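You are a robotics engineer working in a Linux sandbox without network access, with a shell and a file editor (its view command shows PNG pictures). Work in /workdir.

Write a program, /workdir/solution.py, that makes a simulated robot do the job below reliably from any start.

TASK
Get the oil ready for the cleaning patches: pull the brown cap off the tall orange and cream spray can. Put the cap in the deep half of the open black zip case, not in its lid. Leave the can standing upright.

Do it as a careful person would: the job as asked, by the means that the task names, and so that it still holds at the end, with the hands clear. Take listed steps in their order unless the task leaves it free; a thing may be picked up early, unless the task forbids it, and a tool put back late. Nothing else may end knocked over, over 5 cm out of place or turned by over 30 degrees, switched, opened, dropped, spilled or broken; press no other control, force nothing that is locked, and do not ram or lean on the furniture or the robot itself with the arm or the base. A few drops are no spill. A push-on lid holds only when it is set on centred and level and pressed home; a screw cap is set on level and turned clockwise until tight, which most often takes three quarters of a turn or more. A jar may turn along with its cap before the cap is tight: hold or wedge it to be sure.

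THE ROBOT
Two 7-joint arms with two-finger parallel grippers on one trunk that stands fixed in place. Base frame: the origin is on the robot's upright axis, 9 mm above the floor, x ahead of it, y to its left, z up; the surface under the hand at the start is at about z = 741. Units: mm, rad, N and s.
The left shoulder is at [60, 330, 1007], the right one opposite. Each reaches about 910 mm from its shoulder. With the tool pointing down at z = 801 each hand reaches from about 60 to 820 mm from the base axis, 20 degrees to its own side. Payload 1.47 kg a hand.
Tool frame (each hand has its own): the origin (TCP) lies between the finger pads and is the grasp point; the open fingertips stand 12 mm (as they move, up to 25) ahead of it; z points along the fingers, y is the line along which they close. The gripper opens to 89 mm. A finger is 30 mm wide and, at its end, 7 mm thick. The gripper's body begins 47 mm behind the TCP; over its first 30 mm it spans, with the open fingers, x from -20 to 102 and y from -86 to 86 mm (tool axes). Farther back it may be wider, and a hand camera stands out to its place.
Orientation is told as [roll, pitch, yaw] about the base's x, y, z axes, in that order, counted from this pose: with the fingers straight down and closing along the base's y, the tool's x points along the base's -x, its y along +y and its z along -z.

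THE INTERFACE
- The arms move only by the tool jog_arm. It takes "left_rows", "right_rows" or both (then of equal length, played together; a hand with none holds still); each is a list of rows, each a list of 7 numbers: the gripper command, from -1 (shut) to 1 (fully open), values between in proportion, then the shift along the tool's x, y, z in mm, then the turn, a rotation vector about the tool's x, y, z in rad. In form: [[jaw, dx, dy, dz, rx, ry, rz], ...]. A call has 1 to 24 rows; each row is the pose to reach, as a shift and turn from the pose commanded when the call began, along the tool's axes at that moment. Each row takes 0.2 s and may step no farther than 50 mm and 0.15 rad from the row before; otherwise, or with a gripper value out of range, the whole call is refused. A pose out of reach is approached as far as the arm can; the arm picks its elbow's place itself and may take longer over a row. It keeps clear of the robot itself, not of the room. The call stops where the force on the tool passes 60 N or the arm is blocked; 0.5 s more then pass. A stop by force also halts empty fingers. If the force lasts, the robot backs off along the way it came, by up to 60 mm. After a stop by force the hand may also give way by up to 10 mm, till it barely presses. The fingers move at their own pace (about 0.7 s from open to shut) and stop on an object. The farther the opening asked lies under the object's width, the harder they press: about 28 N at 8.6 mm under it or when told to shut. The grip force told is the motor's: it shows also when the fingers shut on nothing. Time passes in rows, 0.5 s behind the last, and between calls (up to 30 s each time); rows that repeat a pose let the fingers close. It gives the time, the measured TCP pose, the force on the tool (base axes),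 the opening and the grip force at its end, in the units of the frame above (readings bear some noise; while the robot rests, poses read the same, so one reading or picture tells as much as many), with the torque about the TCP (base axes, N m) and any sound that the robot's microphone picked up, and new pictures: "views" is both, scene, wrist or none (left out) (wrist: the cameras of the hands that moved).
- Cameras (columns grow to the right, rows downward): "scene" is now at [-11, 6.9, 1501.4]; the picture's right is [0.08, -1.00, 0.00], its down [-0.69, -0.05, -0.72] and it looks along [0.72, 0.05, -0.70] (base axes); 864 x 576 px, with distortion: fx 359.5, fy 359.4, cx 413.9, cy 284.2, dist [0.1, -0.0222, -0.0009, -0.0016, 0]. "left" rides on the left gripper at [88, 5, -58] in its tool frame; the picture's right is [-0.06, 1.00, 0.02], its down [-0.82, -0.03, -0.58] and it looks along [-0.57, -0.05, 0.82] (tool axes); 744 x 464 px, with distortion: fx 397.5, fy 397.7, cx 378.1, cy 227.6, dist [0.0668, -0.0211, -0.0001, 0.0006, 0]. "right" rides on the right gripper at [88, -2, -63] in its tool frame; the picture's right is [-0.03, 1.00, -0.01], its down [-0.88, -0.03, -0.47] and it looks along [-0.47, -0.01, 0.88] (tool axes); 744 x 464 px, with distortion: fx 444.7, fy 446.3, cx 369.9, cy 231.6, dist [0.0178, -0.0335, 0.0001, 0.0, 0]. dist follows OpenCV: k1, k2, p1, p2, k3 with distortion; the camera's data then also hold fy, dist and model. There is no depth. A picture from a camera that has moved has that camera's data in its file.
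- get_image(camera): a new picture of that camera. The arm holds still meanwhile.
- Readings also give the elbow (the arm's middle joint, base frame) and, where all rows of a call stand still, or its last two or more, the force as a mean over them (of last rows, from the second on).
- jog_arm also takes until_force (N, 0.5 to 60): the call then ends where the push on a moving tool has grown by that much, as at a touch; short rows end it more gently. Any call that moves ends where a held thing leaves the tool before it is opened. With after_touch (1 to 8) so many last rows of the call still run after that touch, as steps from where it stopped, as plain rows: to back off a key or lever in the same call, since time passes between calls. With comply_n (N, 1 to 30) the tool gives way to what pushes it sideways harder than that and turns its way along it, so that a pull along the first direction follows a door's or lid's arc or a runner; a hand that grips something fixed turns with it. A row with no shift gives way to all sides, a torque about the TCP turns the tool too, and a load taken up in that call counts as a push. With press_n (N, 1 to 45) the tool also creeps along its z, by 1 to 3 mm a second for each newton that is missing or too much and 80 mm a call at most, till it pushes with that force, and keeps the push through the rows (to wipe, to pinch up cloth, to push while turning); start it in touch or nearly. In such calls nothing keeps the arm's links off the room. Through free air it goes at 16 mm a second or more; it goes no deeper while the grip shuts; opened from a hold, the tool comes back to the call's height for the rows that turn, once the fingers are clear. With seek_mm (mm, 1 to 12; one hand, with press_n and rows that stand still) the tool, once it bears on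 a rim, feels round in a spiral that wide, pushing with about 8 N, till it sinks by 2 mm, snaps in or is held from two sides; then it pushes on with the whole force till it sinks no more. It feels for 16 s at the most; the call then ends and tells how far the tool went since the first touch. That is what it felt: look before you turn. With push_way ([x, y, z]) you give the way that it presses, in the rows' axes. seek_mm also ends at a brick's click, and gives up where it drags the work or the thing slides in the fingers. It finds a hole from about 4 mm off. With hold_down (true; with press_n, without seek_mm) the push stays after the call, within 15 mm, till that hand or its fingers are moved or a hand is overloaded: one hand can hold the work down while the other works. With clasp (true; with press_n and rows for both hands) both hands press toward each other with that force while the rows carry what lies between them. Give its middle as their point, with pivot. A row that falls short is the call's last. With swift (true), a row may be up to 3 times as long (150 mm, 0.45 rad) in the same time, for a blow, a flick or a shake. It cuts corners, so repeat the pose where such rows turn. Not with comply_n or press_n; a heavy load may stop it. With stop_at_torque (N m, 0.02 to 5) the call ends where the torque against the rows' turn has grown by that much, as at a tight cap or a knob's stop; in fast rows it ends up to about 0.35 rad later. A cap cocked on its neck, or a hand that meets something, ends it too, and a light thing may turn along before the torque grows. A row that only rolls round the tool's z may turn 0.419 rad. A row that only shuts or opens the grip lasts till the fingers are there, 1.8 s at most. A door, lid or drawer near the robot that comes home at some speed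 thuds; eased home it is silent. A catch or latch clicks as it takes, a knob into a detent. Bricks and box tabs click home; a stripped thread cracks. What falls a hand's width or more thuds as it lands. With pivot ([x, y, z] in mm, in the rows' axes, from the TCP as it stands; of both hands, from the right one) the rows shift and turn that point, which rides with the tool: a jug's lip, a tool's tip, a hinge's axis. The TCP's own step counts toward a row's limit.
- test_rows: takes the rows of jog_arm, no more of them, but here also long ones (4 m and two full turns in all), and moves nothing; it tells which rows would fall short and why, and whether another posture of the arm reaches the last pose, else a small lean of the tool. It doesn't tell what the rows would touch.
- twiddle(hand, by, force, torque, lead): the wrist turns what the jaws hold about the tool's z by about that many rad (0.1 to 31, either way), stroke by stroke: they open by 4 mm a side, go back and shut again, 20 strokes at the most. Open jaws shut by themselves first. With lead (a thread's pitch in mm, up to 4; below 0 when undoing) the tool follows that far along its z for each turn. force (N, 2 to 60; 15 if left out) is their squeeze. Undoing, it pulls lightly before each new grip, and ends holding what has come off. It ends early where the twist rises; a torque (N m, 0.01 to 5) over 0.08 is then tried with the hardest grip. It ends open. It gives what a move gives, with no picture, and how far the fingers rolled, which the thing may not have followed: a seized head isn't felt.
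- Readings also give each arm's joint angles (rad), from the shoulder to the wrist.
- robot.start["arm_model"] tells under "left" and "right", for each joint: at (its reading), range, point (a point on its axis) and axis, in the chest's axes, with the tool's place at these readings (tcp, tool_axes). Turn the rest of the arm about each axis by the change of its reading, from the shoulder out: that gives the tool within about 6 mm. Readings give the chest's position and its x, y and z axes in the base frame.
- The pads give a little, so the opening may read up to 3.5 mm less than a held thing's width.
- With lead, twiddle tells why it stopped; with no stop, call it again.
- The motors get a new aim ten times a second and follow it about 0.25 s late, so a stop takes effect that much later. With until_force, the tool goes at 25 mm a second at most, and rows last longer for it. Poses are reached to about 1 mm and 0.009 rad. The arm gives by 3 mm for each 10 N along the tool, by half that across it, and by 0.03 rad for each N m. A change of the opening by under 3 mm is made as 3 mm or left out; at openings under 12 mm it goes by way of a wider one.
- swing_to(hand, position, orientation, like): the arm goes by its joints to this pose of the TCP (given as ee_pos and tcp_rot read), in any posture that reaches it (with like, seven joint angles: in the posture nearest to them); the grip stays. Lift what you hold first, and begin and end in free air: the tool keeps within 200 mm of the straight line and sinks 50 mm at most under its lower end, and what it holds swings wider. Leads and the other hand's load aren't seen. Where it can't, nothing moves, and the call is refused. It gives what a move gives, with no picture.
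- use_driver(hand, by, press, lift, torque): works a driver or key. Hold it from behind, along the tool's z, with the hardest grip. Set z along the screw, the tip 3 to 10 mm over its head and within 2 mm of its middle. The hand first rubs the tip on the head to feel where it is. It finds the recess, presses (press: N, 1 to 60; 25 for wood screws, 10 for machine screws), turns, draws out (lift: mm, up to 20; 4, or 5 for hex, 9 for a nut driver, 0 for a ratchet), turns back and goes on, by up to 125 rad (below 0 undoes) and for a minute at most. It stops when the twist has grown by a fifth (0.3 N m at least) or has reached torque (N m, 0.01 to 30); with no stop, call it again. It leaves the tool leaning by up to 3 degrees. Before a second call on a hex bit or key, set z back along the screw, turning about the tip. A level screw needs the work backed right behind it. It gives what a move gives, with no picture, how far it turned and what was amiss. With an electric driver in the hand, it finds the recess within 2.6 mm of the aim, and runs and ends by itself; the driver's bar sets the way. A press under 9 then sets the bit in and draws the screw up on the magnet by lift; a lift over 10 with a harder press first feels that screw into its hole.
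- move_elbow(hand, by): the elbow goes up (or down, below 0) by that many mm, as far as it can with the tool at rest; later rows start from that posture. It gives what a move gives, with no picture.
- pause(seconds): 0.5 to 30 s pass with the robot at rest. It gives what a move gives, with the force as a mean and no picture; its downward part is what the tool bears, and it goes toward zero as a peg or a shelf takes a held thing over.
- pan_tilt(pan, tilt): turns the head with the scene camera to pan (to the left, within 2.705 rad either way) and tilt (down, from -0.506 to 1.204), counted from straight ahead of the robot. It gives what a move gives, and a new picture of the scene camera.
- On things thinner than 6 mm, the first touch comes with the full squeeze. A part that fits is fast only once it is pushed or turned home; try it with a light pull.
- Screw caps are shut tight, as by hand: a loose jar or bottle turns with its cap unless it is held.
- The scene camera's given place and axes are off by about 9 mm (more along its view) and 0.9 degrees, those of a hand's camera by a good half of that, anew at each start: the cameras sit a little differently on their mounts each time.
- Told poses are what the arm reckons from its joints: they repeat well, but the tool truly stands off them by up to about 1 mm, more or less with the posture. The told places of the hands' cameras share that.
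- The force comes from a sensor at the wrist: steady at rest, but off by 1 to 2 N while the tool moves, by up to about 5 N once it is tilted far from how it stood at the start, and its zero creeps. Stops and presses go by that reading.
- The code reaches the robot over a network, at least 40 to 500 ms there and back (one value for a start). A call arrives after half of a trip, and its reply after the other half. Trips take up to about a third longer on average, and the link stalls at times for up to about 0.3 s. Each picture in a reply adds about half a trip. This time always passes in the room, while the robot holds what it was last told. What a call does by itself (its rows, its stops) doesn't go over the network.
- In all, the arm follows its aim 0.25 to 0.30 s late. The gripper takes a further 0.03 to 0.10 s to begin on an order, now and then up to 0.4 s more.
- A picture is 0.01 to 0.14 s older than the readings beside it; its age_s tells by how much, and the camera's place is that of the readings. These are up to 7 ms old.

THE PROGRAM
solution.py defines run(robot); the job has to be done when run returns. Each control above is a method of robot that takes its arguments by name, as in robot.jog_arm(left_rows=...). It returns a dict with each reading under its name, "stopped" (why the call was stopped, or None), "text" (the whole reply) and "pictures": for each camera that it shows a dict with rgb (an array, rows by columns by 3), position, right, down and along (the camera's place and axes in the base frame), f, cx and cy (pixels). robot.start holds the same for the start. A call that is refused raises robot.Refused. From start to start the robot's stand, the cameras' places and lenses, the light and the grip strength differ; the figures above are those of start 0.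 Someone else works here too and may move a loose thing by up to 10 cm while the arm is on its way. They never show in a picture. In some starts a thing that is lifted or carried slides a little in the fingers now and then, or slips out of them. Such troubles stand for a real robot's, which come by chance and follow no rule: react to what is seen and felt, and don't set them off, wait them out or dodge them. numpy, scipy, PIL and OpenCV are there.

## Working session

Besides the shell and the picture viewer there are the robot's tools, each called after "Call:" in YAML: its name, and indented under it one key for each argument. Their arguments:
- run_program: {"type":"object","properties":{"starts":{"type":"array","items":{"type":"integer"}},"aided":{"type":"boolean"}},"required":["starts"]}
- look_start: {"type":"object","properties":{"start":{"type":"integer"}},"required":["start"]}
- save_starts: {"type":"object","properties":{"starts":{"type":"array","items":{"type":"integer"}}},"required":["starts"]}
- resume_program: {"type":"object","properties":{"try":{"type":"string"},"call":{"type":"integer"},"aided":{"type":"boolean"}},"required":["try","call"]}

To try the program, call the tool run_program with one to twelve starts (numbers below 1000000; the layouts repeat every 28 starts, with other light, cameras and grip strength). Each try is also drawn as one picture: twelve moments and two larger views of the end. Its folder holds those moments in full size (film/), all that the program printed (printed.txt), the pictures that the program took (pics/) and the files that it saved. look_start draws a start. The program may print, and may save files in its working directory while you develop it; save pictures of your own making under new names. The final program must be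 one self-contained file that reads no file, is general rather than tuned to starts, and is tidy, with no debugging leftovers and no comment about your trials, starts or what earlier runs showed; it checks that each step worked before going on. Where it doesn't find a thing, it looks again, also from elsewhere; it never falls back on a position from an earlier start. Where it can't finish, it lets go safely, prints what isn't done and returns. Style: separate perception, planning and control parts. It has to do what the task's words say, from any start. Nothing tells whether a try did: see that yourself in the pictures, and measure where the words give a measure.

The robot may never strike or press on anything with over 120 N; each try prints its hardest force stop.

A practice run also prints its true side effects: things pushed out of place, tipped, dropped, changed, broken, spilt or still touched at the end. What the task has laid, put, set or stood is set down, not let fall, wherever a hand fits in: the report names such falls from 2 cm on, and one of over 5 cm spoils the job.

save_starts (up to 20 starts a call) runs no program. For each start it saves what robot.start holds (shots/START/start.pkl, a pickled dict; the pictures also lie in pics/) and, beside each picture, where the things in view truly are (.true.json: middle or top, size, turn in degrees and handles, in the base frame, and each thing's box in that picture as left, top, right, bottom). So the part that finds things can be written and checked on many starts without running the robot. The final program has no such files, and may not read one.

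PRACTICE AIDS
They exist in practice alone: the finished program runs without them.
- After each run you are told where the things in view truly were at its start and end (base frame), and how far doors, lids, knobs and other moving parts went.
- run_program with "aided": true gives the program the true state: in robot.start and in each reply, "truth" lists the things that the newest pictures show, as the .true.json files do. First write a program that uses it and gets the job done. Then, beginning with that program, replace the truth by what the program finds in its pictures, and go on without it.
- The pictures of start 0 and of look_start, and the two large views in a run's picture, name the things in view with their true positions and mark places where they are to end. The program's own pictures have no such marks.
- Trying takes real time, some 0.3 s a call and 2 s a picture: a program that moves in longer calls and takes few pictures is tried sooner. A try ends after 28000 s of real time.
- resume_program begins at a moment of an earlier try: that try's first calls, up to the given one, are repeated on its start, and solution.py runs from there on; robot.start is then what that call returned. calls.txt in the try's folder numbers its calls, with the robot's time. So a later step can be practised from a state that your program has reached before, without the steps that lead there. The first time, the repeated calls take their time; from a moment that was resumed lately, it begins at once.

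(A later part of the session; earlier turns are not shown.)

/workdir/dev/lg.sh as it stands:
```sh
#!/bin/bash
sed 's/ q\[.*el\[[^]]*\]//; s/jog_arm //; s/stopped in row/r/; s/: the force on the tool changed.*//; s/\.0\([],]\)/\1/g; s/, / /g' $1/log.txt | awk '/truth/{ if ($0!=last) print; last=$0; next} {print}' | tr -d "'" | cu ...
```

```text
truly, parts that move: kit case lid turns from 0 (shut) to 200 (open) degrees: 189.6 at the start, 189.4 to 189.6 on the way, 189.6 at the end; kit case zip slides from 0 (shut) to 92 (open) mm: -0 at the start, -0 to -0 on the way, 0 at the end; scope objective lens turns from 0 (shut) to 96 (open) degrees: 48 at the start, 48 to 48 on the way, 48 at the end; rifle trigger turns from 0 (shut) to 10 (open) degrees: -0 at the start, -0 to -0 on the way, -0 at the end; safety catch slides from -4 (shut) to 4 (open) mm: -4 at the start, -4 to -4 on the way, -4 at the end; scope zoom ring turns from 0 (shut) to 90 (open) degrees: 0 at the start, 0 to 0 on the way, 0 at the end; elevation dial turns from -90 (shut) to 90 (open) degrees: -0 at the start, -0 to -0 on the way, -0 at the end; gun oil can button slides from 0 (shut) to 3 (open) mm: -0 at the start, -0 to -0 on the way, -0 at the end
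Done: the cap is in the deep half of the case and the can stands upright.

start 31: the program ran to its end; ended at 109 s after 57 calls; force stops 0; side effects: oil can was pushed out of place; magazine was pushed out of place; oil can/cap is still touched; picture: runs/008_start31/film.png
truly, at the start (base frame, mm): gun oil can middle [933.0, -218.0, 819.0], turned -104.0 degrees; cleaning kit case top [431.0, 275.0, 749.0], turned -94.0 degrees; kit case lid middle [421.0, 118.0, 765.0], turned to 189.6 degrees (shut 0.0, open 200.0); patch tin lid middle [407.0, 260.0, 771.0], turned -96.0 degrees; lid middle [469.0, 240.0, 761.0], turned 174.0 degrees; patch tin middle [407.0, 260.0, 761.0], turned -96.0 degrees; cleaning patch middle [523.0, -428.0, 741.0], its own corners [[514.0, -392.0, 743.0], [515.0, -464.0, 741.0], [533.0, -463.0, 741.0], [531.0, -392.0, 741.0]], 100% lying open; cleaning kit case middle [430.0, 271.0, 768.0], turned -94.0 degrees; small oil bottle middle [471.0, 276.0, 762.0], turned 174.0 degrees; cleaning patch middle [554.0, -435.0, 741.0], its own corners [[552.0, -398.0, 741.0], [539.0, -468.0, 741.0], [556.0, -472.0, 741.0], [570.0, -402.0, 742.0]], 100% lying open; muzzle guide middle [420.0, 318.0, 761.0], turned -86.0 degrees; kit case zip middle [391.0, 362.0, 783.0], slid to -0.0 (shut 0.0, open 92.0); cleaning patch middle [585.0, -442.0, 741.0], its own corners [[573.0, -407.0, 741.0], [580.0, -478.0, 741.0], [598.0, -476.0, 743.0], [591.0, -405.0, 741.0]], 100% lying open; rifle trigger middle [610.0, 243.0, 778.0], turned to -0.0 degrees (shut 0.0, open 10.0); air rifle middle [595.0, 323.0, 782.0], turned -65.0 degrees; cleaning patch middle [617.0, -450.0, 741.0], its own corners [[610.0, -414.0, 741.0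], [605.0, -485.0, 742.0], [623.0, -486.0, 741.0], [628.0, -415.0, 741.0]], 100% lying open
truly, at the end (base frame, mm): gun oil can middle [433.0, -163.0, 823.0], turned -51.0 degrees; cleaning kit case top [431.0, 275.0, 749.0], turned -94.0 degrees; gun oil can cap middle [433.0, -163.0, 903.0], turned -51.0 degrees; patch tin lid middle [407.0, 260.0, 771.0], turned -96.0 degrees; kit case zip middle [391.0, 362.0, 783.0], slid to -0.0 (shut 0.0, open 92.0); cleaning kit case middle [430.0, 271.0, 768.0], turned -94.0 degrees; patch tin middle [407.0, 260.0, 761.0], turned -96.0 degrees; muzzle guide middle [420.0, 318.0, 761.0], turned -86.0 degrees; small oil bottle middle [471.0, 276.0, 762.0], turned 174.0 degrees; lid middle [469.0, 240.0, 761.0], turned 174.0 degrees; instruction card middle [540.0, 365.0, 775.0], its own corners [[490.0, 422.0, 745.0], [533.0, 291.0, 745.0], [589.0, 309.0, 805.0], [547.0, 440.0, 805.0]], 78% lying open; kit case lid middle [421.0, 118.0, 765.0], turned to 189.6 degrees (shut 0.0, open 200.0); rifle trigger middle [610.0, 243.0, 778.0], turned to -0.0 degrees (shut 0.0, open 10.0); air rifle middle [595.0, 323.0, 782.0], turned -65.0 degrees; pull-through cable middle [595.0, 450.0, 819.0]; scope zoom ring middle [720.0, 278.0, 828.0], turned to 0.0 degrees (shut 0.0, open 90.0)
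truly, parts that move: kit case lid turns from 0 (shut) to 200 (open) degrees: 189.6 at the start, 189.6 to 189.6 on the way, 189.6 at the end; kit case zip slides from 0 (shut) to 92 (open) mm: -0 at the start, -0 to -0 on the way, -0 at the end; rifle trigger turns from 0 (shut) to 10 (open) degrees: -0 at the start, -0 to -0 on the way, -0 at the end; scope objective lens turns from 0 (shut) to 96 (open) degrees: 48 at the start, 48 to 48 on the way, 48 at the end; elevation dial turns from -90 (shut) to 90 (open) degrees: -0 at the start, -0 to -0 on the way, -0 at the end; safety catch slides from -4 (shut) to 4 (open) mm: -4 at the start, -4 to -4 on the way, -4 at the end; scope zoom ring turns from 0 (shut) to 90 (open) degrees: 0 at the start, 0 to 0 on the way, 0 at the end
Trouble: the right hand fell short of its goal
Trouble: the right hand fell short of its goal
Trouble: the right hand fell short of its goal
Trouble: the right hand fell short of its goal
Trouble: the right hand fell short of its goal
Trouble: the right hand fell short of its goal
Trouble: the right hand fell short of its goal
Trouble: the right hand fell short of its goal
Not done: pull the cap off the can; put the cap in the case; stand the can back upright

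start 32: the program ran to its end; ended at 103 s after 46 calls; force stops 0; side effects: none; picture: runs/008_start32/film.png
truly, at the start (base frame, mm): gun oil can middle [883.0, -62.0, 819.0], turned -98.0 degrees; cleaning kit case top [330.0, 374.0, 749.0], turned -88.0 degrees; kit case lid middle [337.0, 217.0, 765.0], turned to 189.6 degrees (shut 0.0, open 200.0); cleaning patch middle [498.0, -314.0, 742.0], its own corners [[485.0, -280.0, 743.0], [494.0, -351.0, 741.0], [512.0, -349.0, 741.0], [503.0, -278.0, 742.0]], 100% lying open; patch tin lid middle [308.0, 356.0, 772.0], turned -90.0 degrees; cleaning patch middle [530.0, -318.0, 742.0], its own corners [[524.0, -282.0, 742.0], [518.0, -353.0, 741.0], [536.0, -354.0, 741.0], [542.0, -283.0, 743.0]], 100% lying open; lid middle [371.0, 343.0, 762.0], turned -180.0 degrees; cleaning patch middle [562.0, -322.0, 742.0], its own corners [[546.0, -289.0, 741.0], [560.0, -358.0, 742.0], [578.0, -355.0, 743.0], [564.0, -285.0, 741.0]], 100% lying open; patch tin middle [308.0, 356.0, 761.0], turned -90.0 degrees; cleaning kit case middle [330.0, 370.0, 769.0], turned -88.0 degrees; lab beaker middle [658.0, -320.0, 789.0], turned -43.0 degrees; small oil bottle middle [370.0, 379.0, 762.0], turned -180.0 degrees; cleaning patch middle [594.0, -326.0, 742.0], its own corners [[583.0, -291.0, 741.0], [586.0, -362.0, 743.0], [604.0, -362.0, 742.0], [601.0, -291.0, 741.0]], 100% lying open; rifle trigger middle [512.0, 362.0, 779.0], turned to -0.0 degrees (shut 0.0, open 10.0); muzzle guide middle [315.0, 416.0, 761.0], turned -80.0 degrees; air rifle middle [488.0, 440.0, 783.0], turned -59.0 degrees
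truly, at the end (base frame, mm): gun oil can middle [882.0, -62.0, 819.0], turned -98.0 degrees; cleaning kit case top [330.0, 374.0, 749.0], turned -88.0 degrees; pull-through cable middle [474.0, 566.0, 820.0]; instruction card middle [429.0, 476.0, 776.0], its own corners [[373.0, 526.0, 746.0], [430.0, 401.0, 746.0], [484.0, 425.0, 806.0], [428.0, 551.0, 805.0]], 79% lying open; gun oil can cap middle [312.0, 362.0, 800.0], turned -116.0 degrees; kit case zip middle [281.0, 456.0, 784.0], slid to -0.0 (shut 0.0, open 92.0); scope objective lens middle [488.0, 621.0, 812.0], turned to 48.0 degrees (shut 0.0, open 96.0); elevation dial middle [603.0, 489.0, 836.0], turned to -0.0 degrees (shut -90.0, open 90.0); small oil bottle middle [370.0, 379.0, 763.0], turned 166.0 degrees; muzzle guide middle [315.0, 416.0, 762.0], turned -80.0 degrees; patch tin lid middle [309.0, 357.0, 772.0], turned -90.0 degrees; air rifle middle [488.0, 440.0, 783.0], turned -59.0 degrees; cleaning kit case middle [330.0, 370.0, 769.0], turned -88.0 degrees; scope zoom ring middle [617.0, 408.0, 829.0], turned to 0.0 degrees (shut 0.0, open 90.0); rifle trigger middle [512.0, 361.0, 779.0], turned to -0.0 degrees (shut 0.0, open 10.0); windage dial middle [590.0, 477.0, 793.0], turned to 0.0 degrees (shut -90.0, open 90.0)
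truly, parts that move: kit case lid turns from 0 (shut) to 200 (open) degrees: 189.6 at the start, 189.5 to 189.6 on the way, 189.6 at the end; rifle trigger turns from 0 (shut) to 10 (open) degrees: -0 at the start, -0 to -0 on the way, -0 at the end; scope objective lens turns from 0 (shut) to 96 (open) degrees: 48 at the start, 48 to 48 on the way, 48 at the end; kit case zip slides from 0 (shut) to 92 (open) mm: -0 at the start, -0 to -0 on the way, -0 at the end; elevation dial turns from -90 (shut) to 90 (open) degrees: -0 at the start, -0 to -0 on the way, -0 at the end; scope zoom ring turns from 0 (shut) to 90 (open) degrees: 0 at the start, 0 to 0 on the way, 0 at the end; windage dial turns from -90 (shut) to 90 (open) degrees: 0 at the start, 0 to 0 on the way, 0 at the end; safety catch slides from -4 (shut) to 4 (open) mm: -4 at the start, -4 to -4 on the way, -4 at the end
Done: the cap is in the deep half of the case and the can stands upright.

start 33: the program ran to its end; ended at 97 s after 49 calls; force stops 0; side effects: none; picture: runs/008_start33/film.png
truly, at the start (base frame, mm): gun oil can middle [889.0, -284.0, 825.0], turned -102.0 degrees; cleaning kit case top [371.0, 194.0, 756.0], turned -92.0 degrees; safety catch middle [621.0, 154.0, 816.0], slid to -4.0 (shut -4.0, open 4.0); air rifle middle [534.0, 247.0, 789.0], turned -63.0 degrees; rifle trigger middle [552.0, 167.0, 785.0], turned to -0.0 degrees (shut 0.0, open 10.0); eyepiece ring middle [694.0, 139.0, 839.0], turned to -0.0 degrees (shut -90.0, open 90.0); scope zoom ring middle [660.0, 205.0, 835.0], turned to 0.0 degrees (shut 0.0, open 90.0); lid middle [410.0, 159.0, 768.0], turned 176.0 degrees; kit case lid middle [367.0, 36.0, 772.0], turned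 to 189.6 degrees (shut 0.0, open 200.0); cleaning patch middle [486.0, -506.0, 748.0], its own corners [[476.0, -471.0, 750.0], [479.0, -542.0, 748.0], [497.0, -541.0, 748.0], [493.0, -470.0, 748.0]], 100% lying open; cleaning patch middle [518.0, -512.0, 748.0], its own corners [[514.0, -475.0, 748.0], [503.0, -546.0, 748.0], [521.0, -549.0, 748.0], [532.0, -478.0, 749.0]], 100% lying open; small oil bottle middle [412.0, 196.0, 769.0], turned 176.0 degrees; patch tin lid middle [349.0, 178.0, 778.0], turned -94.0 degrees; gun cleaning mat middle [579.0, 141.0, 748.0], its own corners [[298.0, 651.0, 735.0], [586.0, -443.0, 750.0], [953.0, -326.0, 750.0], [570.0, 614.0, 732.0]], 100% lying open; cleaning patch middle [549.0, -518.0, 748.0], its own corners [[536.0, -484.0, 748.0], [544.0, -555.0, 748.0], [562.0, -552.0, 749.0], [554.0, -482.0, 748.0]], 100% lying open; cleaning kit case middle [371.0, 189.0, 775.0], turned -92.0 degrees
truly, at the end (base frame, mm): gun oil can middle [889.0, -283.0, 825.0], turned -96.0 degrees; cleaning kit case top [372.0, 194.0, 756.0], turned -93.0 degrees; pull-through cable middle [530.0, 374.0, 826.0]; scope objective lens middle [548.0, 427.0, 819.0], turned to 48.0 degrees (shut 0.0, open 96.0); kit case zip middle [330.0, 279.0, 790.0], slid to 0.0 (shut 0.0, open 92.0); instruction card middle [478.0, 287.0, 782.0], its own corners [[426.0, 342.0, 752.0], [473.0, 212.0, 752.0], [529.0, 232.0, 812.0], [482.0, 362.0, 812.0]], 79% lying open; cleaning patch middle [486.0, -506.0, 748.0], its own corners [[476.0, -471.0, 750.0], [479.0, -542.0, 748.0], [497.0, -541.0, 748.0], [493.0, -470.0, 748.0]], 100% lying open; cleaning patch middle [518.0, -512.0, 748.0], its own corners [[514.0, -475.0, 748.0], [503.0, -546.0, 748.0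], [521.0, -549.0, 748.0], [532.0, -478.0, 749.0]], 100% lying open; muzzle guide middle [360.0, 236.0, 768.0], turned -85.0 degrees; cleaning patch middle [549.0, -518.0, 748.0], its own corners [[536.0, -484.0, 748.0], [544.0, -555.0, 748.0], [562.0, -552.0, 749.0], [554.0, -482.0, 748.0]], 100% lying open; elevation dial middle [653.0, 287.0, 843.0], turned to -0.0 degrees (shut -90.0, open 90.0); gun oil can cap middle [353.0, 183.0, 806.0], turned -102.0 degrees; pull-through grip middle [377.0, 680.0, 723.0], turned -153.0 degrees; cleaning patch middle [581.0, -525.0, 748.0], its own corners [[573.0, -489.0, 748.0], [570.0, -560.0, 749.0], [588.0, -561.0, 748.0], [591.0, -490.0, 748.0]], 100% lying open; small oil bottle middle [413.0, 196.0, 769.0], turned 177.0 degrees; stock wax tin lid middle [500.0, -661.0, 770.0], turned -96.0 degrees
truly, parts that move: safety catch slides from -4 (shut) to 4 (open) mm: -4 at the start, -4 to -4 on the way, -4 at the end; rifle trigger turns from 0 (shut) to 10 (open) degrees: -0 at the start, -0 to -0 on the way, -0 at the end; eyepiece ring turns from -90 (shut) to 90 (open) degrees: -0 at the start, -0 to -0 on the way, -0 at the end; scope zoom ring turns from 0 (shut) to 90 (open) degrees: 0 at the start, 0 to 0 on the way, 0 at the end; kit case lid turns from 0 (shut) to 200 (open) degrees: 189.6 at the start, 189.5 to 189.6 on the way, 189.6 at the end; scope objective lens turns from 0 (shut) to 96 (open) degrees: 48 at the start, 48 to 48 on the way, 48 at the end; elevation dial turns from -90 (shut) to 90 (open) degrees: -0 at the start, -0 to -0 on the way, -0 at the end; windage dial turns from -90 (shut) to 90 (open) degrees: 0 at the start, 0 to 0 on the way, 0 at the end
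Done: the cap is in the deep half of the case and the can stands upright.

start 34: the program ran to its end; ended at 109 s after 48 calls; force stops 0; side effects: none; picture: runs/008_start34/film.png
truly, at the start (base frame, mm): gun oil can middle [936.0, -269.0, 821.0], turned -104.0 degrees; cleaning kit case top [430.0, 220.0, 751.0], turned -94.0 degrees; patch tin lid middle [407.0, 205.0, 773.0], turned -96.0 degrees; kit case lid middle [421.0, 62.0, 767.0], turned to 189.6 degrees (shut 0.0, open 200.0); patch tin middle [407.0, 205.0, 763.0], turned -96.0 degrees; lid middle [468.0, 185.0, 763.0], turned 174.0 degrees; cleaning kit case middle [429.0, 215.0, 770.0], turned -94.0 degrees; small oil bottle middle [470.0, 221.0, 764.0], turned 174.0 degrees; kit case zip middle [389.0, 306.0, 785.0], slid to -0.0 (shut 0.0, open 92.0); muzzle guide middle [419.0, 263.0, 763.0], turned -86.0 degrees; rifle trigger middle [609.0, 189.0, 780.0], turned to -0.0 degrees (shut 0.0, open 10.0); instruction card middle [538.0, 311.0, 777.0], its own corners [[488.0, 367.0, 747.0], [532.0, 236.0, 747.0], [588.0, 255.0, 807.0], [544.0, 386.0, 807.0]], 79% lying open; air rifle middle [593.0, 269.0, 784.0], turned -65.0 degrees; safety catch middle [678.0, 175.0, 811.0], slid to -4.0 (shut -4.0, open 4.0); gun cleaning mat middle [636.0, 162.0, 743.0], its own corners [[367.0, 679.0, 730.0], [630.0, -421.0, 745.0], [1000.0, -313.0, 745.0], [638.0, 636.0, 727.0]], 100% lying open; scope zoom ring middle [718.0, 225.0, 830.0], turned to 0.0 degrees (shut 0.0, open 90.0)
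truly, at the end (base frame, mm): gun oil can middle [935.0, -268.0, 821.0], turned -98.0 degrees; cleaning kit case top [430.0, 220.0, 751.0], turned -94.0 degrees; pull-through cable middle [593.0, 397.0, 821.0]; kit case zip middle [389.0, 306.0, 785.0], slid to 0.0 (shut 0.0, open 92.0); scope objective lens middle [611.0, 449.0, 814.0], turned to 48.0 degrees (shut 0.0, open 96.0); instruction card middle [538.0, 311.0, 777.0], its own corners [[488.0, 367.0, 747.0], [532.0, 236.0, 747.0], [588.0, 255.0, 807.0], [544.0, 386.0, 807.0]], 79% lying open; cleaning patch middle [528.0, -482.0, 743.0], its own corners [[518.0, -447.0, 745.0], [521.0, -518.0, 743.0], [539.0, -517.0, 743.0], [536.0, -446.0, 743.0]], 100% lying open; muzzle guide middle [418.0, 264.0, 763.0], turned -86.0 degrees; gun oil can cap middle [412.0, 209.0, 801.0], turned -103.0 degrees; cleaning patch middle [560.0, -489.0, 743.0], its own corners [[557.0, -452.0, 743.0], [544.0, -522.0, 743.0], [562.0, -526.0, 743.0], [575.0, -456.0, 744.0]], 100% lying open; stock wax tin lid middle [535.0, -586.0, 765.0], turned -65.0 degrees; stock wax tin middle [535.0, -586.0, 754.0], turned -65.0 degrees; patch tin lid middle [407.0, 205.0, 773.0], turned -96.0 degrees; small oil bottle middle [470.0, 222.0, 764.0], turned 176.0 degrees; cleaning kit case middle [429.0, 216.0, 770.0], turned -94.0 degrees; cleaning patch middle [591.0, -496.0, 743.0], its own corners [[578.0, -461.0, 743.0], [585.0, -532.0, 743.0], [603.0, -530.0, 745.0], [596.0, -459.0, 743.0]], 100% lying open
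truly, parts that move: kit case lid turns from 0 (shut) to 200 (open) degrees: 189.6 at the start, 189.6 to 189.6 on the way, 189.6 at the end; kit case zip slides from 0 (shut) to 92 (open) mm: -0 at the start, -0 to -0 on the way, 0 at the end; rifle trigger turns from 0 (shut) to 10 (open) degrees: -0 at the start, -0 to -0 on the way, -0 at the end; safety catch slides from -4 (shut) to 4 (open) mm: -4 at the start, -4 to -4 on the way, -4 at the end; scope zoom ring turns from 0 (shut) to 90 (open) degrees: 0 at the start, 0 to 0 on the way, 0 at the end; scope objective lens turns from 0 (shut) to 96 (open) degrees: 48 at the start, 48 to 48 on the way, 48 at the end; elevation dial turns from -90 (shut) to 90 (open) degrees: -0 at the start, -0 to -0 on the way, -0 at the end; gun oil can button slides from 0 (shut) to 3 (open) mm: -0 at the start, -0 to -0 on the way, -0 at the end
Done: the cap is in the deep half of the case and the can stands upright.

start 35: the program ran to its end; ended at 108 s after 46 calls; force stops 0; side effects: none; picture: runs/008_start35/film.png
truly, at the start (base frame, mm): gun oil can middle [896.0, -152.0, 824.0], turned -97.0 degrees; cleaning kit case top [334.0, 273.0, 754.0], turned -87.0 degrees; kit case lid middle [345.0, 115.0, 770.0], turned to 189.6 degrees (shut 0.0, open 200.0); safety catch middle [586.0, 258.0, 814.0], slid to -4.0 (shut -4.0, open 4.0); rifle trigger middle [516.0, 264.0, 783.0], turned to -0.0 degrees (shut 0.0, open 10.0); air rifle middle [491.0, 341.0, 787.0], turned -58.0 degrees; lid middle [376.0, 242.0, 767.0], turned -179.0 degrees; patch tin lid middle [313.0, 254.0, 776.0], turned -89.0 degrees; small oil bottle middle [374.0, 279.0, 767.0], turned -179.0 degrees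; eyepiece ring middle [660.0, 249.0, 837.0], turned to -0.0 degrees (shut -90.0, open 90.0); gun cleaning mat middle [546.0, 240.0, 746.0], its own corners [[216.0, 721.0, 733.0], [610.0, -340.0, 748.0], [964.0, -188.0, 748.0], [490.0, 710.0, 730.0]], 100% lying open; cleaning kit case middle [334.0, 268.0, 773.0], turned -87.0 degrees; scope zoom ring middle [620.0, 313.0, 833.0], turned to 0.0 degrees (shut 0.0, open 90.0); patch tin middle [313.0, 254.0, 766.0], turned -89.0 degrees; muzzle guide middle [318.0, 314.0, 766.0], turned -79.0 degrees; instruction card middle [431.0, 376.0, 780.0], its own corners [[374.0, 426.0, 750.0], [434.0, 301.0, 750.0], [487.0, 326.0, 810.0], [428.0, 451.0, 810.0]], 79% lying open
truly, at the end (base frame, mm): gun oil can middle [898.0, -151.0, 824.0], turned -97.0 degrees; cleaning kit case top [335.0, 272.0, 754.0], turned -87.0 degrees; pull-through cable middle [475.0, 468.0, 824.0]; scope objective lens middle [487.0, 522.0, 817.0], turned to 48.0 degrees (shut 0.0, open 96.0); instruction card middle [431.0, 376.0, 780.0], its own corners [[374.0, 426.0, 750.0], [434.0, 301.0, 750.0], [487.0, 326.0, 810.0], [428.0, 451.0, 810.0]], 79% lying open; elevation dial middle [605.0, 393.0, 841.0], turned to -0.0 degrees (shut -90.0, open 90.0); kit case zip middle [284.0, 353.0, 788.0], slid to 0.0 (shut 0.0, open 92.0); gun oil can cap middle [320.0, 261.0, 804.0], turned -103.0 degrees; muzzle guide middle [318.0, 314.0, 766.0], turned -79.0 degrees; cleaning patch middle [517.0, -412.0, 746.0], its own corners [[503.0, -379.0, 748.0], [514.0, -449.0, 746.0], [531.0, -446.0, 746.0], [521.0, -376.0, 746.0]], 100% lying open; small oil bottle middle [375.0, 279.0, 767.0], turned -177.0 degrees; scope zoom ring middle [620.0, 313.0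, 833.0], turned to 0.0 degrees (shut 0.0, open 90.0); air rifle middle [491.0, 341.0, 787.0], turned -58.0 degrees; cleaning patch middle [549.0, -415.0, 746.0], its own corners [[542.0, -379.0, 746.0], [538.0, -450.0, 746.0], [556.0, -452.0, 746.0], [560.0, -381.0, 747.0]], 100% lying open; cleaning kit case middle [335.0, 268.0, 773.0], turned -87.0 degrees; patch tin lid middle [314.0, 254.0, 776.0], turned -89.0 degrees
truly, parts that move: kit case lid turns from 0 (shut) to 200 (open) degrees: 189.6 at the start, 189.6 to 189.6 on the way, 189.6 at the end; safety catch slides from -4 (shut) to 4 (open) mm: -4 at the start, -4 to -4 on the way, -4 at the end; rifle trigger turns from 0 (shut) to 10 (open) degrees: -0 at the start, -0 to -0 on the way, -0 at the end; eyepiece ring turns from -90 (shut) to 90 (open) degrees: -0 at the start, -0 to -0 on the way, -0 at the end; scope zoom ring turns from 0 (shut) to 90 (open) degrees: 0 at the start, 0 to 0 on the way, 0 at the end; scope objective lens turns from 0 (shut) to 96 (open) degrees: 48 at the start, 48 to 48 on the way, 48 at the end; elevation dial turns from -90 (shut) to 90 (open) degrees: -0 at the start, -0 to -0 on the way, -0 at the end; windage dial turns from -90 (shut) to 90 (open) degrees: 0 at the start, 0 to 0 on the way, 0 at the end
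Done: the cap is in the deep half of the case and the can stands upright.

start 36: the program ran to its end; ended at 99 s after 49 calls; force stops 0; side effects: none; picture: runs/008_start36/film.png
truly, at the start (base frame, mm): gun oil can middle [930.0, -255.0, 821.0], turned -94.0 degrees; cleaning kit case top [347.0, 140.0, 751.0], turned -84.0 degrees; air rifle middle [500.0, 217.0, 785.0], turned -55.0 degrees; rifle trigger middle [530.0, 141.0, 780.0], turned to -0.0 degrees (shut 0.0, open 10.0); safety catch middle [600.0, 138.0, 811.0], slid to -4.0 (shut -4.0, open 4.0); lid middle [391.0, 112.0, 764.0], turned -176.0 degrees; small oil bottle middle [387.0, 148.0, 764.0], turned -176.0 degrees; scope zoom ring middle [631.0, 195.0, 830.0], turned to 0.0 degrees (shut 0.0, open 90.0); patch tin lid middle [327.0, 121.0, 774.0], turned -86.0 degrees; instruction card middle [439.0, 248.0, 777.0], its own corners [[380.0, 295.0, 748.0], [445.0, 174.0, 747.0], [497.0, 202.0, 807.0], [432.0, 323.0, 807.0]], 79% lying open; cleaning kit case middle [348.0, 136.0, 770.0], turned -84.0 degrees; elevation dial middle [612.0, 274.0, 838.0], turned to -0.0 degrees (shut -90.0, open 90.0); eyepiece ring middle [674.0, 134.0, 835.0], turned to -0.0 degrees (shut -90.0, open 90.0); muzzle guide middle [329.0, 181.0, 763.0], turned -76.0 degrees; kit case lid middle [366.0, -17.0, 767.0], turned to 189.6 degrees (shut 0.0, open 200.0); windage dial middle [599.0, 262.0, 795.0], turned to 0.0 degrees (shut -90.0, open 90.0)
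truly, at the end (base frame, mm): gun oil can middle [930.0, -255.0, 821.0], turned -94.0 degrees; cleaning kit case top [348.0, 140.0, 751.0], turned -84.0 degrees; scope objective lens middle [487.0, 397.0, 814.0], turned to 48.0 degrees (shut 0.0, open 96.0); pull-through cable middle [478.0, 342.0, 821.0]; instruction card middle [439.0, 248.0, 777.0], its own corners [[380.0, 295.0, 748.0], [446.0, 174.0, 747.0], [497.0, 202.0, 807.0], [432.0, 323.0, 807.0]], 79% lying open; elevation dial middle [612.0, 274.0, 838.0], turned to -0.0 degrees (shut -90.0, open 90.0); kit case zip middle [293.0, 218.0, 785.0], slid to 0.0 (shut 0.0, open 92.0); pull-through grip middle [281.0, 622.0, 718.0], turned -144.0 degrees; cleaning patch middle [565.0, -534.0, 743.0], its own corners [[549.0, -502.0, 745.0], [563.0, -571.0, 743.0], [581.0, -568.0, 743.0], [567.0, -498.0, 744.0]], 100% lying open; cleaning patch middle [597.0, -536.0, 743.0], its own corners [[588.0, -500.0, 743.0], [588.0, -571.0, 743.0], [606.0, -572.0, 743.0], [606.0, -501.0, 745.0]], 100% lying open; stock wax tin lid middle [541.0, -644.0, 766.0], turned -86.0 degrees; muzzle guide middle [330.0, 180.0, 763.0], turned -76.0 degrees
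truly, parts that move: rifle trigger turns from 0 (shut) to 10 (open) degrees: -0 at the start, -0 to -0 on the way, -0 at the end; safety catch slides from -4 (shut) to 4 (open) mm: -4 at the start, -4 to -4 on the way, -4 at the end; scope zoom ring turns from 0 (shut) to 90 (open) degrees: 0 at the start, 0 to 0 on the way, 0 at the end; elevation dial turns from -90 (shut) to 90 (open) degrees: -0 at the start, -0 to -0 on the way, -0 at the end; eyepiece ring turns from -90 (shut) to 90 (open) degrees: -0 at the start, -0 to -0 on the way, -0 at the end; kit case lid turns from 0 (shut) to 200 (open) degrees: 189.6 at the start, 189.6 to 189.6 on the way, 189.6 at the end; windage dial turns from -90 (shut) to 90 (open) degrees: 0 at the start, 0 to 0 on the way, 0 at the end; scope objective lens turns from 0 (shut) to 96 (open) degrees: 48 at the start, 48 to 48 on the way, 48 at the end
Done: the cap is in the deep half of the case and the can stands upright.

start 37: the program ran to its end; ended at 105 s after 47 calls; force stops 0; side effects: none; picture: runs/008_start37/film.png
truly, at the start (base frame, mm): gun oil can middle [911.0, -215.0, 820.0], turned -98.0 degrees; cleaning kit case top [359.0, 222.0, 750.0], turned -88.0 degrees; kit case lid middle [366.0, 65.0, 766.0], turned to 189.6 degrees (shut 0.0, open 200.0); patch tin lid middle [337.0, 205.0, 772.0], turned -90.0 degrees; lid middle [400.0, 191.0, 763.0], turned -180.0 degrees; patch tin middle [337.0, 205.0, 762.0], turned -90.0 degrees; cleaning kit case middle [359.0, 218.0, 769.0], turned -88.0 degrees; small oil bottle middle [399.0, 228.0, 763.0], turned -180.0 degrees; rifle trigger middle [541.0, 209.0, 779.0], turned to -0.0 degrees (shut 0.0, open 10.0); air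 rifle middle [517.0, 288.0, 783.0], turned -59.0 degrees; muzzle guide middle [344.0, 264.0, 762.0], turned -80.0 degrees; safety catch middle [610.0, 202.0, 810.0], slid to -4.0 (shut -4.0, open 4.0); instruction card middle [458.0, 324.0, 776.0], its own corners [[403.0, 375.0, 746.0], [459.0, 249.0, 746.0], [513.0, 273.0, 806.0], [457.0, 399.0, 806.0]], 79% lying open; gun cleaning mat middle [570.0, 185.0, 742.0], its own corners [[251.0, 673.0, 729.0], [621.0, -396.0, 744.0], [978.0, -252.0, 744.0], [525.0, 656.0, 725.0]], 100% lying open; scope zoom ring middle [646.0, 256.0, 829.0], turned to 0.0 degrees (shut 0.0, open 90.0); eyepiece ring middle [684.0, 192.0, 833.0], turned to -0.0 degrees (shut -90.0, open 90.0)
truly, at the end (base frame, mm): gun oil can middle [911.0, -214.0, 820.0], turned -91.0 degrees; cleaning kit case top [359.0, 222.0, 750.0], turned -88.0 degrees; pull-through cable middle [504.0, 414.0, 820.0]; scope objective lens middle [517.0, 468.0, 813.0], turned to 48.0 degrees (shut 0.0, open 96.0); instruction card middle [458.0, 324.0, 776.0], its own corners [[403.0, 375.0, 746.0], [459.0, 249.0, 746.0], [513.0, 273.0, 806.0], [457.0, 399.0, 806.0]], 79% lying open; kit case zip middle [311.0, 304.0, 784.0], slid to 0.0 (shut 0.0, open 92.0); elevation dial middle [632.0, 336.0, 837.0], turned to -0.0 degrees (shut -90.0, open 90.0); stock wax tin lid middle [492.0, -575.0, 764.0], turned -80.0 degrees; cleaning patch middle [526.0, -466.0, 742.0], its own corners [[512.0, -432.0, 744.0], [522.0, -503.0, 742.0], [539.0, -501.0, 742.0], [530.0, -430.0, 742.0]], 100% lying open; muzzle guide middle [344.0, 264.0, 762.0], turned -80.0 degrees; gun oil can cap middle [341.0, 209.0, 800.0], turned -102.0 degrees; stock wax tin middle [492.0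, -575.0, 754.0], turned -80.0 degrees; cleaning patch middle [558.0, -470.0, 742.0], its own corners [[551.0, -434.0, 742.0], [546.0, -505.0, 742.0], [564.0, -507.0, 742.0], [569.0, -436.0, 743.0]], 100% lying open; small oil bottle middle [400.0, 227.0, 763.0], turned -179.0 degrees; cleaning kit case middle [359.0, 218.0, 769.0], turned -88.0 degrees; cleaning patch middle [589.0, -474.0, 742.0], its own corners [[573.0, -441.0, 742.0], [587.0, -511.0, 742.0], [605.0, -507.0, 744.0], [591.0, -437.0, 742.0]], 100% lying open
truly, parts that move: kit case lid turns from 0 (shut) to 200 (open) degrees: 189.6 at the start, 189.5 to 189.6 on the way, 189.6 at the end; rifle trigger turns from 0 (shut) to 10 (open) degrees: -0 at the start, -0 to -0 on the way, -0 at the end; safety catch slides from -4 (shut) to 4 (open) mm: -4 at the start, -4 to -4 on the way, -4 at the end; scope zoom ring turns from 0 (shut) to 90 (open) degrees: 0 at the start, 0 to 0 on the way, 0 at the end; eyepiece ring turns from -90 (shut) to 90 (open) degrees: -0 at the start, -0 to -0 on the way, -0 at the end; scope objective lens turns from 0 (shut) to 96 (open) degrees: 48 at the start, 48 to 48 on the way, 48 at the end; elevation dial turns from -90 (shut) to 90 (open) degrees: -0 at the start, -0 to -0 on the way, -0 at the end; windage dial turns from -90 (shut) to 90 (open) degrees: 0 at the start, 0 to 0 on the way, 0 at the end
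Done: the cap is in the deep half of the case and the can stands upright.

start 38: the program ran to its end; ended at 105 s after 49 calls; force stops 0; side effects: none; picture: runs/008_start38/film.png
truly, at the start (base frame, mm): gun oil can middle [896.0, -185.0, 831.0], turned -96.0 degrees; cleaning kit case top [330.0, 233.0, 761.0], turned -86.0 degrees; kit case lid middle [342.0, 76.0, 777.0], turned to 189.6 degrees (shut 0.0, open 200.0); patch tin lid middle [309.0, 215.0, 784.0], turned -88.0 degrees; lid middle [372.0, 204.0, 774.0], turned -178.0 degrees; cleaning kit case middle [330.0, 229.0, 781.0], turned -86.0 degrees; small oil bottle middle [370.0, 240.0, 774.0], turned -178.0 degrees; patch tin middle [309.0, 215.0, 773.0], turned -88.0 degrees; rifle trigger middle [512.0, 227.0, 791.0], turned to -0.0 degrees (shut 0.0, open 10.0); air rifle middle [486.0, 304.0, 795.0], turned -57.0 degrees; safety catch middle [582.0, 221.0, 822.0], slid to -4.0 (shut -4.0, open 4.0); muzzle guide middle [313.0, 275.0, 773.0], turned -78.0 degrees; scope zoom ring middle [616.0, 277.0, 841.0], turned to 0.0 degrees (shut 0.0, open 90.0); eyepiece ring middle [656.0, 214.0, 845.0], turned to -0.0 degrees (shut -90.0, open 90.0); instruction card middle [426.0, 338.0, 788.0], its own corners [[369.0, 387.0, 758.0], [429.0, 263.0, 758.0], [482.0, 289.0, 818.0], [422.0, 413.0, 817.0]], 79% lying open; gun cleaning mat middle [542.0, 203.0, 754.0], its own corners [[207.0, 680.0, 740.0], [613.0, -376.0, 755.0], [965.0, -220.0, 755.0], [482.0, 673.0, 737.0]], 100% lying open
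truly, at the end (base frame, mm): gun oil can middle [898.0, -185.0, 831.0], turned -90.0 degrees; cleaning kit case top [330.0, 233.0, 761.0], turned -86.0 degrees; pull-through cable middle [468.0, 430.0, 832.0]; scope objective lens middle [480.0, 485.0, 824.0], turned to 48.0 degrees (shut 0.0, open 96.0); instruction card middle [426.0, 338.0, 788.0], its own corners [[369.0, 387.0, 758.0], [429.0, 263.0, 758.0], [482.0, 289.0, 818.0], [422.0, 413.0, 817.0]], 79% lying open; elevation dial middle [600.0, 357.0, 848.0], turned to -0.0 degrees (shut -90.0, open 90.0); kit case zip middle [279.0, 314.0, 796.0], slid to 0.0 (shut 0.0, open 92.0); cleaning patch middle [520.0, -449.0, 754.0], its own corners [[506.0, -416.0, 755.0], [517.0, -486.0, 753.0], [535.0, -483.0, 753.0], [523.0, -413.0, 754.0]], 100% lying open; stock wax tin lid middle [509.0, -570.0, 776.0], turned -130.0 degrees; gun oil can cap middle [311.0, 222.0, 811.0], turned -100.0 degrees; muzzle guide middle [314.0, 275.0, 774.0], turned -78.0 degrees; cleaning patch middle [552.0, -452.0, 754.0], its own corners [[545.0, -416.0, 754.0], [541.0, -487.0, 753.0], [559.0, -488.0, 753.0], [563.0, -417.0, 755.0]], 100% lying open; stock wax tin middle [509.0, -570.0, 765.0], turned -130.0 degrees; scope zoom ring middle [616.0, 277.0, 841.0], turned to 0.0 degrees (shut 0.0, open 90.0); small oil bottle middle [370.0, 240.0, 774.0], turned -178.0 degrees; air rifle middle [486.0, 304.0, 795.0], turned -57.0 degrees
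truly, parts that move: kit case lid turns from 0 (shut) to 200 (open) degrees: 189.6 at the start, 189.4 to 189.6 on the way, 189.6 at the end; rifle trigger turns from 0 (shut) to 10 (open) degrees: -0 at the start, -0 to -0 on the way, -0 at the end; safety catch slides from -4 (shut) to 4 (open) mm: -4 at the start, -4 to -4 on the way, -4 at the end; scope zoom ring turns from 0 (shut) to 90 (open) degrees: 0 at the start, 0 to 0 on the way, 0 at the end; eyepiece ring turns from -90 (shut) to 90 (open) degrees: -0 at the start, -0 to -0 on the way, -0 at the end; scope objective lens turns from 0 (shut) to 96 (open) degrees: 48 at the start, 48 to 48 on the way, 48 at the end; elevation dial turns from -90 (shut) to 90 (open) degrees: -0 at the start, -0 to -0 on the way, -0 at the end; windage dial turns from -90 (shut) to 90 (open) degrees: 0 at the start, 0 to 0 on the way, 0 at the end
Done: the cap is in the deep half of the case and the can stands upright.

start 39: the program ran to its end; ended at 100 s after 47 calls; force stops 0; side effects: none; picture: runs/008_start39/film.png
truly, at the start (base frame, mm): gun oil can middle [891.0, -142.0, 835.0], turned -98.0 degrees; cleaning kit case top [335.0, 289.0, 765.0], turned -88.0 degrees; kit case lid middle [343.0, 131.0, 782.0], turned to 189.6 degrees (shut 0.0, open 200.0); lid middle [376.0, 258.0, 778.0], turned -179.0 degrees; patch tin lid middle [313.0, 271.0, 788.0], turned -90.0 degrees; patch tin middle [313.0, 271.0, 777.0], turned -90.0 degrees; cleaning kit case middle [335.0, 284.0, 785.0], turned -88.0 degrees; small oil bottle middle [375.0, 295.0, 779.0], turned -179.0 degrees; kitchen roll middle [642.0, -430.0, 873.0], turned -69.0 degrees; rifle trigger middle [517.0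, 278.0, 795.0], turned to -0.0 degrees (shut 0.0, open 10.0); cleaning patch middle [509.0, -398.0, 758.0], its own corners [[495.0, -364.0, 759.0], [505.0, -435.0, 758.0], [523.0, -432.0, 758.0], [513.0, -362.0, 758.0]], 100% lying open; air rifle middle [492.0, 356.0, 799.0], turned -58.0 degrees; safety catch middle [586.0, 271.0, 826.0], slid to -4.0 (shut -4.0, open 4.0); cleaning patch middle [541.0, -401.0, 758.0], its own corners [[534.0, -365.0, 758.0], [529.0, -436.0, 758.0], [547.0, -438.0, 758.0], [552.0, -367.0, 759.0]], 100% lying open; muzzle guide middle [319.0, 331.0, 777.0], turned -80.0 degrees; cleaning patch middle [572.0, -405.0, 758.0], its own corners [[557.0, -372.0, 758.0], [570.0, -441.0, 758.0], [588.0, -438.0, 759.0], [574.0, -368.0, 758.0]], 100% lying open
truly, at the end (base frame, mm): gun oil can middle [892.0, -141.0, 835.0], turned -97.0 degrees; cleaning kit case top [334.0, 290.0, 765.0], turned -87.0 degrees; pull-through cable middle [477.0, 482.0, 836.0]; scope objective lens middle [490.0, 537.0, 828.0], turned to 48.0 degrees (shut 0.0, open 96.0); instruction card middle [433.0, 391.0, 792.0], its own corners [[377.0, 442.0, 762.0], [435.0, 316.0, 762.0], [488.0, 341.0, 822.0], [431.0, 466.0, 822.0]], 79% lying open; kit case zip middle [285.0, 371.0, 800.0], slid to 0.0 (shut 0.0, open 92.0); elevation dial middle [607.0, 406.0, 853.0], turned to -0.0 degrees (shut -90.0, open 90.0); gun oil can cap middle [317.0, 277.0, 816.0], turned -110.0 degrees; muzzle guide middle [319.0, 331.0, 778.0], turned -79.0 degrees; cleaning patch middle [509.0, -398.0, 758.0], its own corners [[495.0, -364.0, 759.0], [505.0, -435.0, 758.0], [523.0, -432.0, 758.0], [513.0, -362.0, 758.0]], 100% lying open; small oil bottle middle [375.0, 295.0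, 779.0], turned -179.0 degrees; kitchen roll middle [642.0, -430.0, 873.0], turned -69.0 degrees; stock wax tin lid middle [520.0, -519.0, 780.0], turned -76.0 degrees; scope zoom ring middle [621.0, 326.0, 845.0], turned to 0.0 degrees (shut 0.0, open 90.0); cleaning kit case middle [335.0, 285.0, 785.0], turned -87.0 degrees; air rifle middle [492.0, 356.0, 799.0], turned -58.0 degrees
truly, parts that move: kit case lid turns from 0 (shut) to 200 (open) degrees: 189.6 at the start, 189.6 to 189.6 on the way, 189.6 at the end; rifle trigger turns from 0 (shut) to 10 (open) degrees: -0 at the start, -0 to -0 on the way, -0 at the end; safety catch slides from -4 (shut) to 4 (open) mm: -4 at the start, -4 to -4 on the way, -4 at the end; scope objective lens turns from 0 (shut) to 96 (open) degrees: 48 at the start, 48 to 48 on the way, 48 at the end; elevation dial turns from -90 (shut) to 90 (open) degrees: -0 at the start, -0 to -0 on the way, -0 at the end; windage dial turns from -90 (shut) to 90 (open) degrees: 0 at the start, 0 to 0 on the way, 0 at the end; scope zoom ring turns from 0 (shut) to 90 (open) degrees: 0 at the start, 0 to 0 on the way, 0 at the end; kit case zip slides from 0 (shut) to 92 (open) mm: -0 at the start, -0 to -0 on the way, 0 at the end
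Done: the cap is in the deep half of the case and the can stands upright.
```

```bash
cd /workdir && dev/lg.sh runs/008_start31 | grep -v camera_error | sed -n '10,75p'; grep -E '^(1[4-9]|2[0-4]) jog' runs/008_start31/log.txt | sed 's/ jog.* q/ q/'
```

```text
6 get_image  left
     > find_deep_half Case([429.1 274.1 779. ],76) 0.0s
     > find_tin [407.1 261.5 772.2] 0.1s
     > work_spot [ 440. -152.  748.] 0.0s
== take_can
7 pan_tilt  
     > find_can Cyl([ 932.6 -212.6  735.1],[  0   0 100]) 0.3s
8 R t18.4 [704.1 -243.3 920.6] [-0 -0.99 0.14] F[-0.4 -0.8 0.4] gap 88.8 0.1 
        truth [(oil can [933 -218 819] 0) (tin lid [407 260 771] 0) (can cap [933 -218 899] 0)]
9 get_image  right
     > find_can Cyl([ 943.2 -216.3  745.2],[  0   0 100]) 0.2s
10 R t20.5 [824.6 -231.5 894.8] [0 -0.99 0.13] F[-0.6 -0.7 0.2] gap 88.8 0.0 
        truth [(oil can [933 -218 819] 0) (can cap [933 -218 899] 0) (tin lid [407 260 771] 0)]
11 get_image  right
     > find_can Cyl([ 944.  -216.1  748.3],[  0   0 100]) 0.2s
12 R t25.3 [889.4 -222.7 863.9] [0.01 -1 0.12] F[-0.7 -0.8 0.3] gap 88.8 0.1 
13 get_image  right
     > fit (Cyl([ 940.6 -217.3  748.3],[  0   0 100]) 0.89) 0.1s
14 R t28.4 [940.1 -216.2 844.6] [0 -1 0.13] F[-0.8 0 0.5] gap 88.8 0.0 
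        truth [(oil can [935 -218 819] 2) (can cap [937 -217 899] 2) (tin lid [407 260 771] 0)]
15 get_image  right
        truth [(oil can [935 -218 819] 2) (can cap [937 -218 899] 2) (tin lid [407 260 771] 0)]
     > fit (Cyl([ 938.2 -218.6  748.3],[  0   0 100]) 0.84) 0.1s
16 R t29.7 [938.7 -220.2 841.4] [-0 -1 0.12] F[-0.7 -0.9 0.5] gap 88.8 0.0 
17 R t31.7 [938.2 -220.1 841.6] [-0 -1 0.12] F[-0.6 -0.9 0] gap 52.5 22.0 
        truth [(oil can [935 -219 819] 2) (can cap [937 -219 899] 2) (tin lid [407 260 771] 0)]
== stand_can
18 R t33.6 [938.4 -219.1 913.2] [0 -0.99 0.13] F[-1.3 0 -0.6] gap 52.0 20.2 
        truth [(oil can [928 -219 821] 2) (can cap [925 -220 902] 2) (tin lid [407 260 771] 0)]
19 R t39.0 [439.4 -148.6 892.4] [-0.01 -1 1.1] F[-0.8 -4 35.7] gap 52.0 20.3 
        truth [(oil can [433 -160 815] 0) (can cap [433 -160 895] 0) (tin lid [407 260 771] 0)]
!! TROUBLE the right hand fell short of its goal
== clear_hands
20 L t42.3 [388.9 479.8 1090.1] [-0 0 1.94] F[0 -0.1 -0.4] gap 88.8 0.0 
        truth [(oil can [433 -160 814] 0) (can cap [433 -160 895] 0) (tin lid [407 260 771] 0)]
== locate_case
21 pan_tilt  
     > find_case Case([428.1 269.1 779.3],84) 0.6s
22 L t47.0 [414 264.9 991.1] [0 0.3 3.14] F[-1.8 -0.7 -0.5] gap 88.8 0.1 
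23 get_image  left
     > find_deep_half Case([429.1 274.1 779.3],76) 0.0s
     > find_tin [407.5 261.4 772.6] 0.1s
     > work_spot [ 440.  -152.   748.3] 0.0s
== take_can
== stand_can
24 R t48.6 [439.8 -151.1 899.6] [-0 -1 1.08] F[-0.4 0.4 -2] gap 52.0 19.6 
        truth [(oil can [433 -162 822] 0) (can cap [433 -162 902] 0) (tin lid [407 260 771] 0)]
!! TROUBLE the right hand fell short of its goal
== clear_hands
25 L t51.9 [389.4 479.5 1090.3] [0 -0 1.94] F[-0.3 -0.1 -0.2] gap 88.8 0.0 
        truth [(oil can [433 -162 822] 1) (can cap [434 -162 902] 1) (tin lid [407 260 771] 0)]
== locate_case
26 pan_tilt  
     > find_case Case([428.1 269.1 779.3],84) 0.6s
27 L t56.5 [414.3 265.3 990.7] [0 0.3 -3.14] F[-1.6 -0.6 -0.3] gap 88.8 0.0 
28 get_image  left
     > find_deep_half Case([425.1 284.1 779.3],88) 0.0s
     > find_tin [407.3 261.5 772.5] 0.1s
     > work_spot [ 440.  -152.   748.3] 0.0s
== take_can
== stand_can
29 R t57.9 [440.6 -151.2 913.6] [0 -1 1.09] F[-0.3 0.3 -2.1] gap 52.0 20.5 
        truth [(oil can [434 -162 836] 0) (can cap [434 -162 916] 0) (tin lid [407 260 771] 0)]
30 R t59.4 [440.3 -149.2 891.9] [-0.01 -1 1.09] F[1.3 1 35.3] gap 52.0 19.9 
        truth [(oil can [434 -160 814] 0) (can cap [434 -160 895] 0) (tin lid [407 260 771] 0)]
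!! TROUBLE the right hand fell short of its goal
14 q[ 3.1 -1.7 -1.9  0.4 -1.6  0.4 -2.8] el[ 353 -298  965] 
16 q[ 3.  -1.6 -1.9  0.5 -1.7  0.4 -2.6] el[ 355 -318  970] 
17 q[ 3.  -1.6 -1.9  0.5 -1.7  0.4 -2.6] el[ 355 -321  971] 
18 q[ 2.9 -1.5 -1.9  0.6 -1.7  0.5 -2.6] el[ 357 -346 1014] 
19 q[ 1.7 -0.9 -1.8  2.5 -2.3 -0.2 -2.2] el[ 150 -550 1187] 
20 q[ 0.2 -0.5 -0.5  2.1 -0.2  1.5 -1.4] el[ -22  374 1290] 
22 q[ 0.1 -0.6  0.1  2.6  0.   0.9  0.2] el[ -69  332 1275] 
24 q[ 1.7 -0.8 -1.8  2.5 -2.3 -0.2 -2.2] el[ 145 -545 1194] 
```

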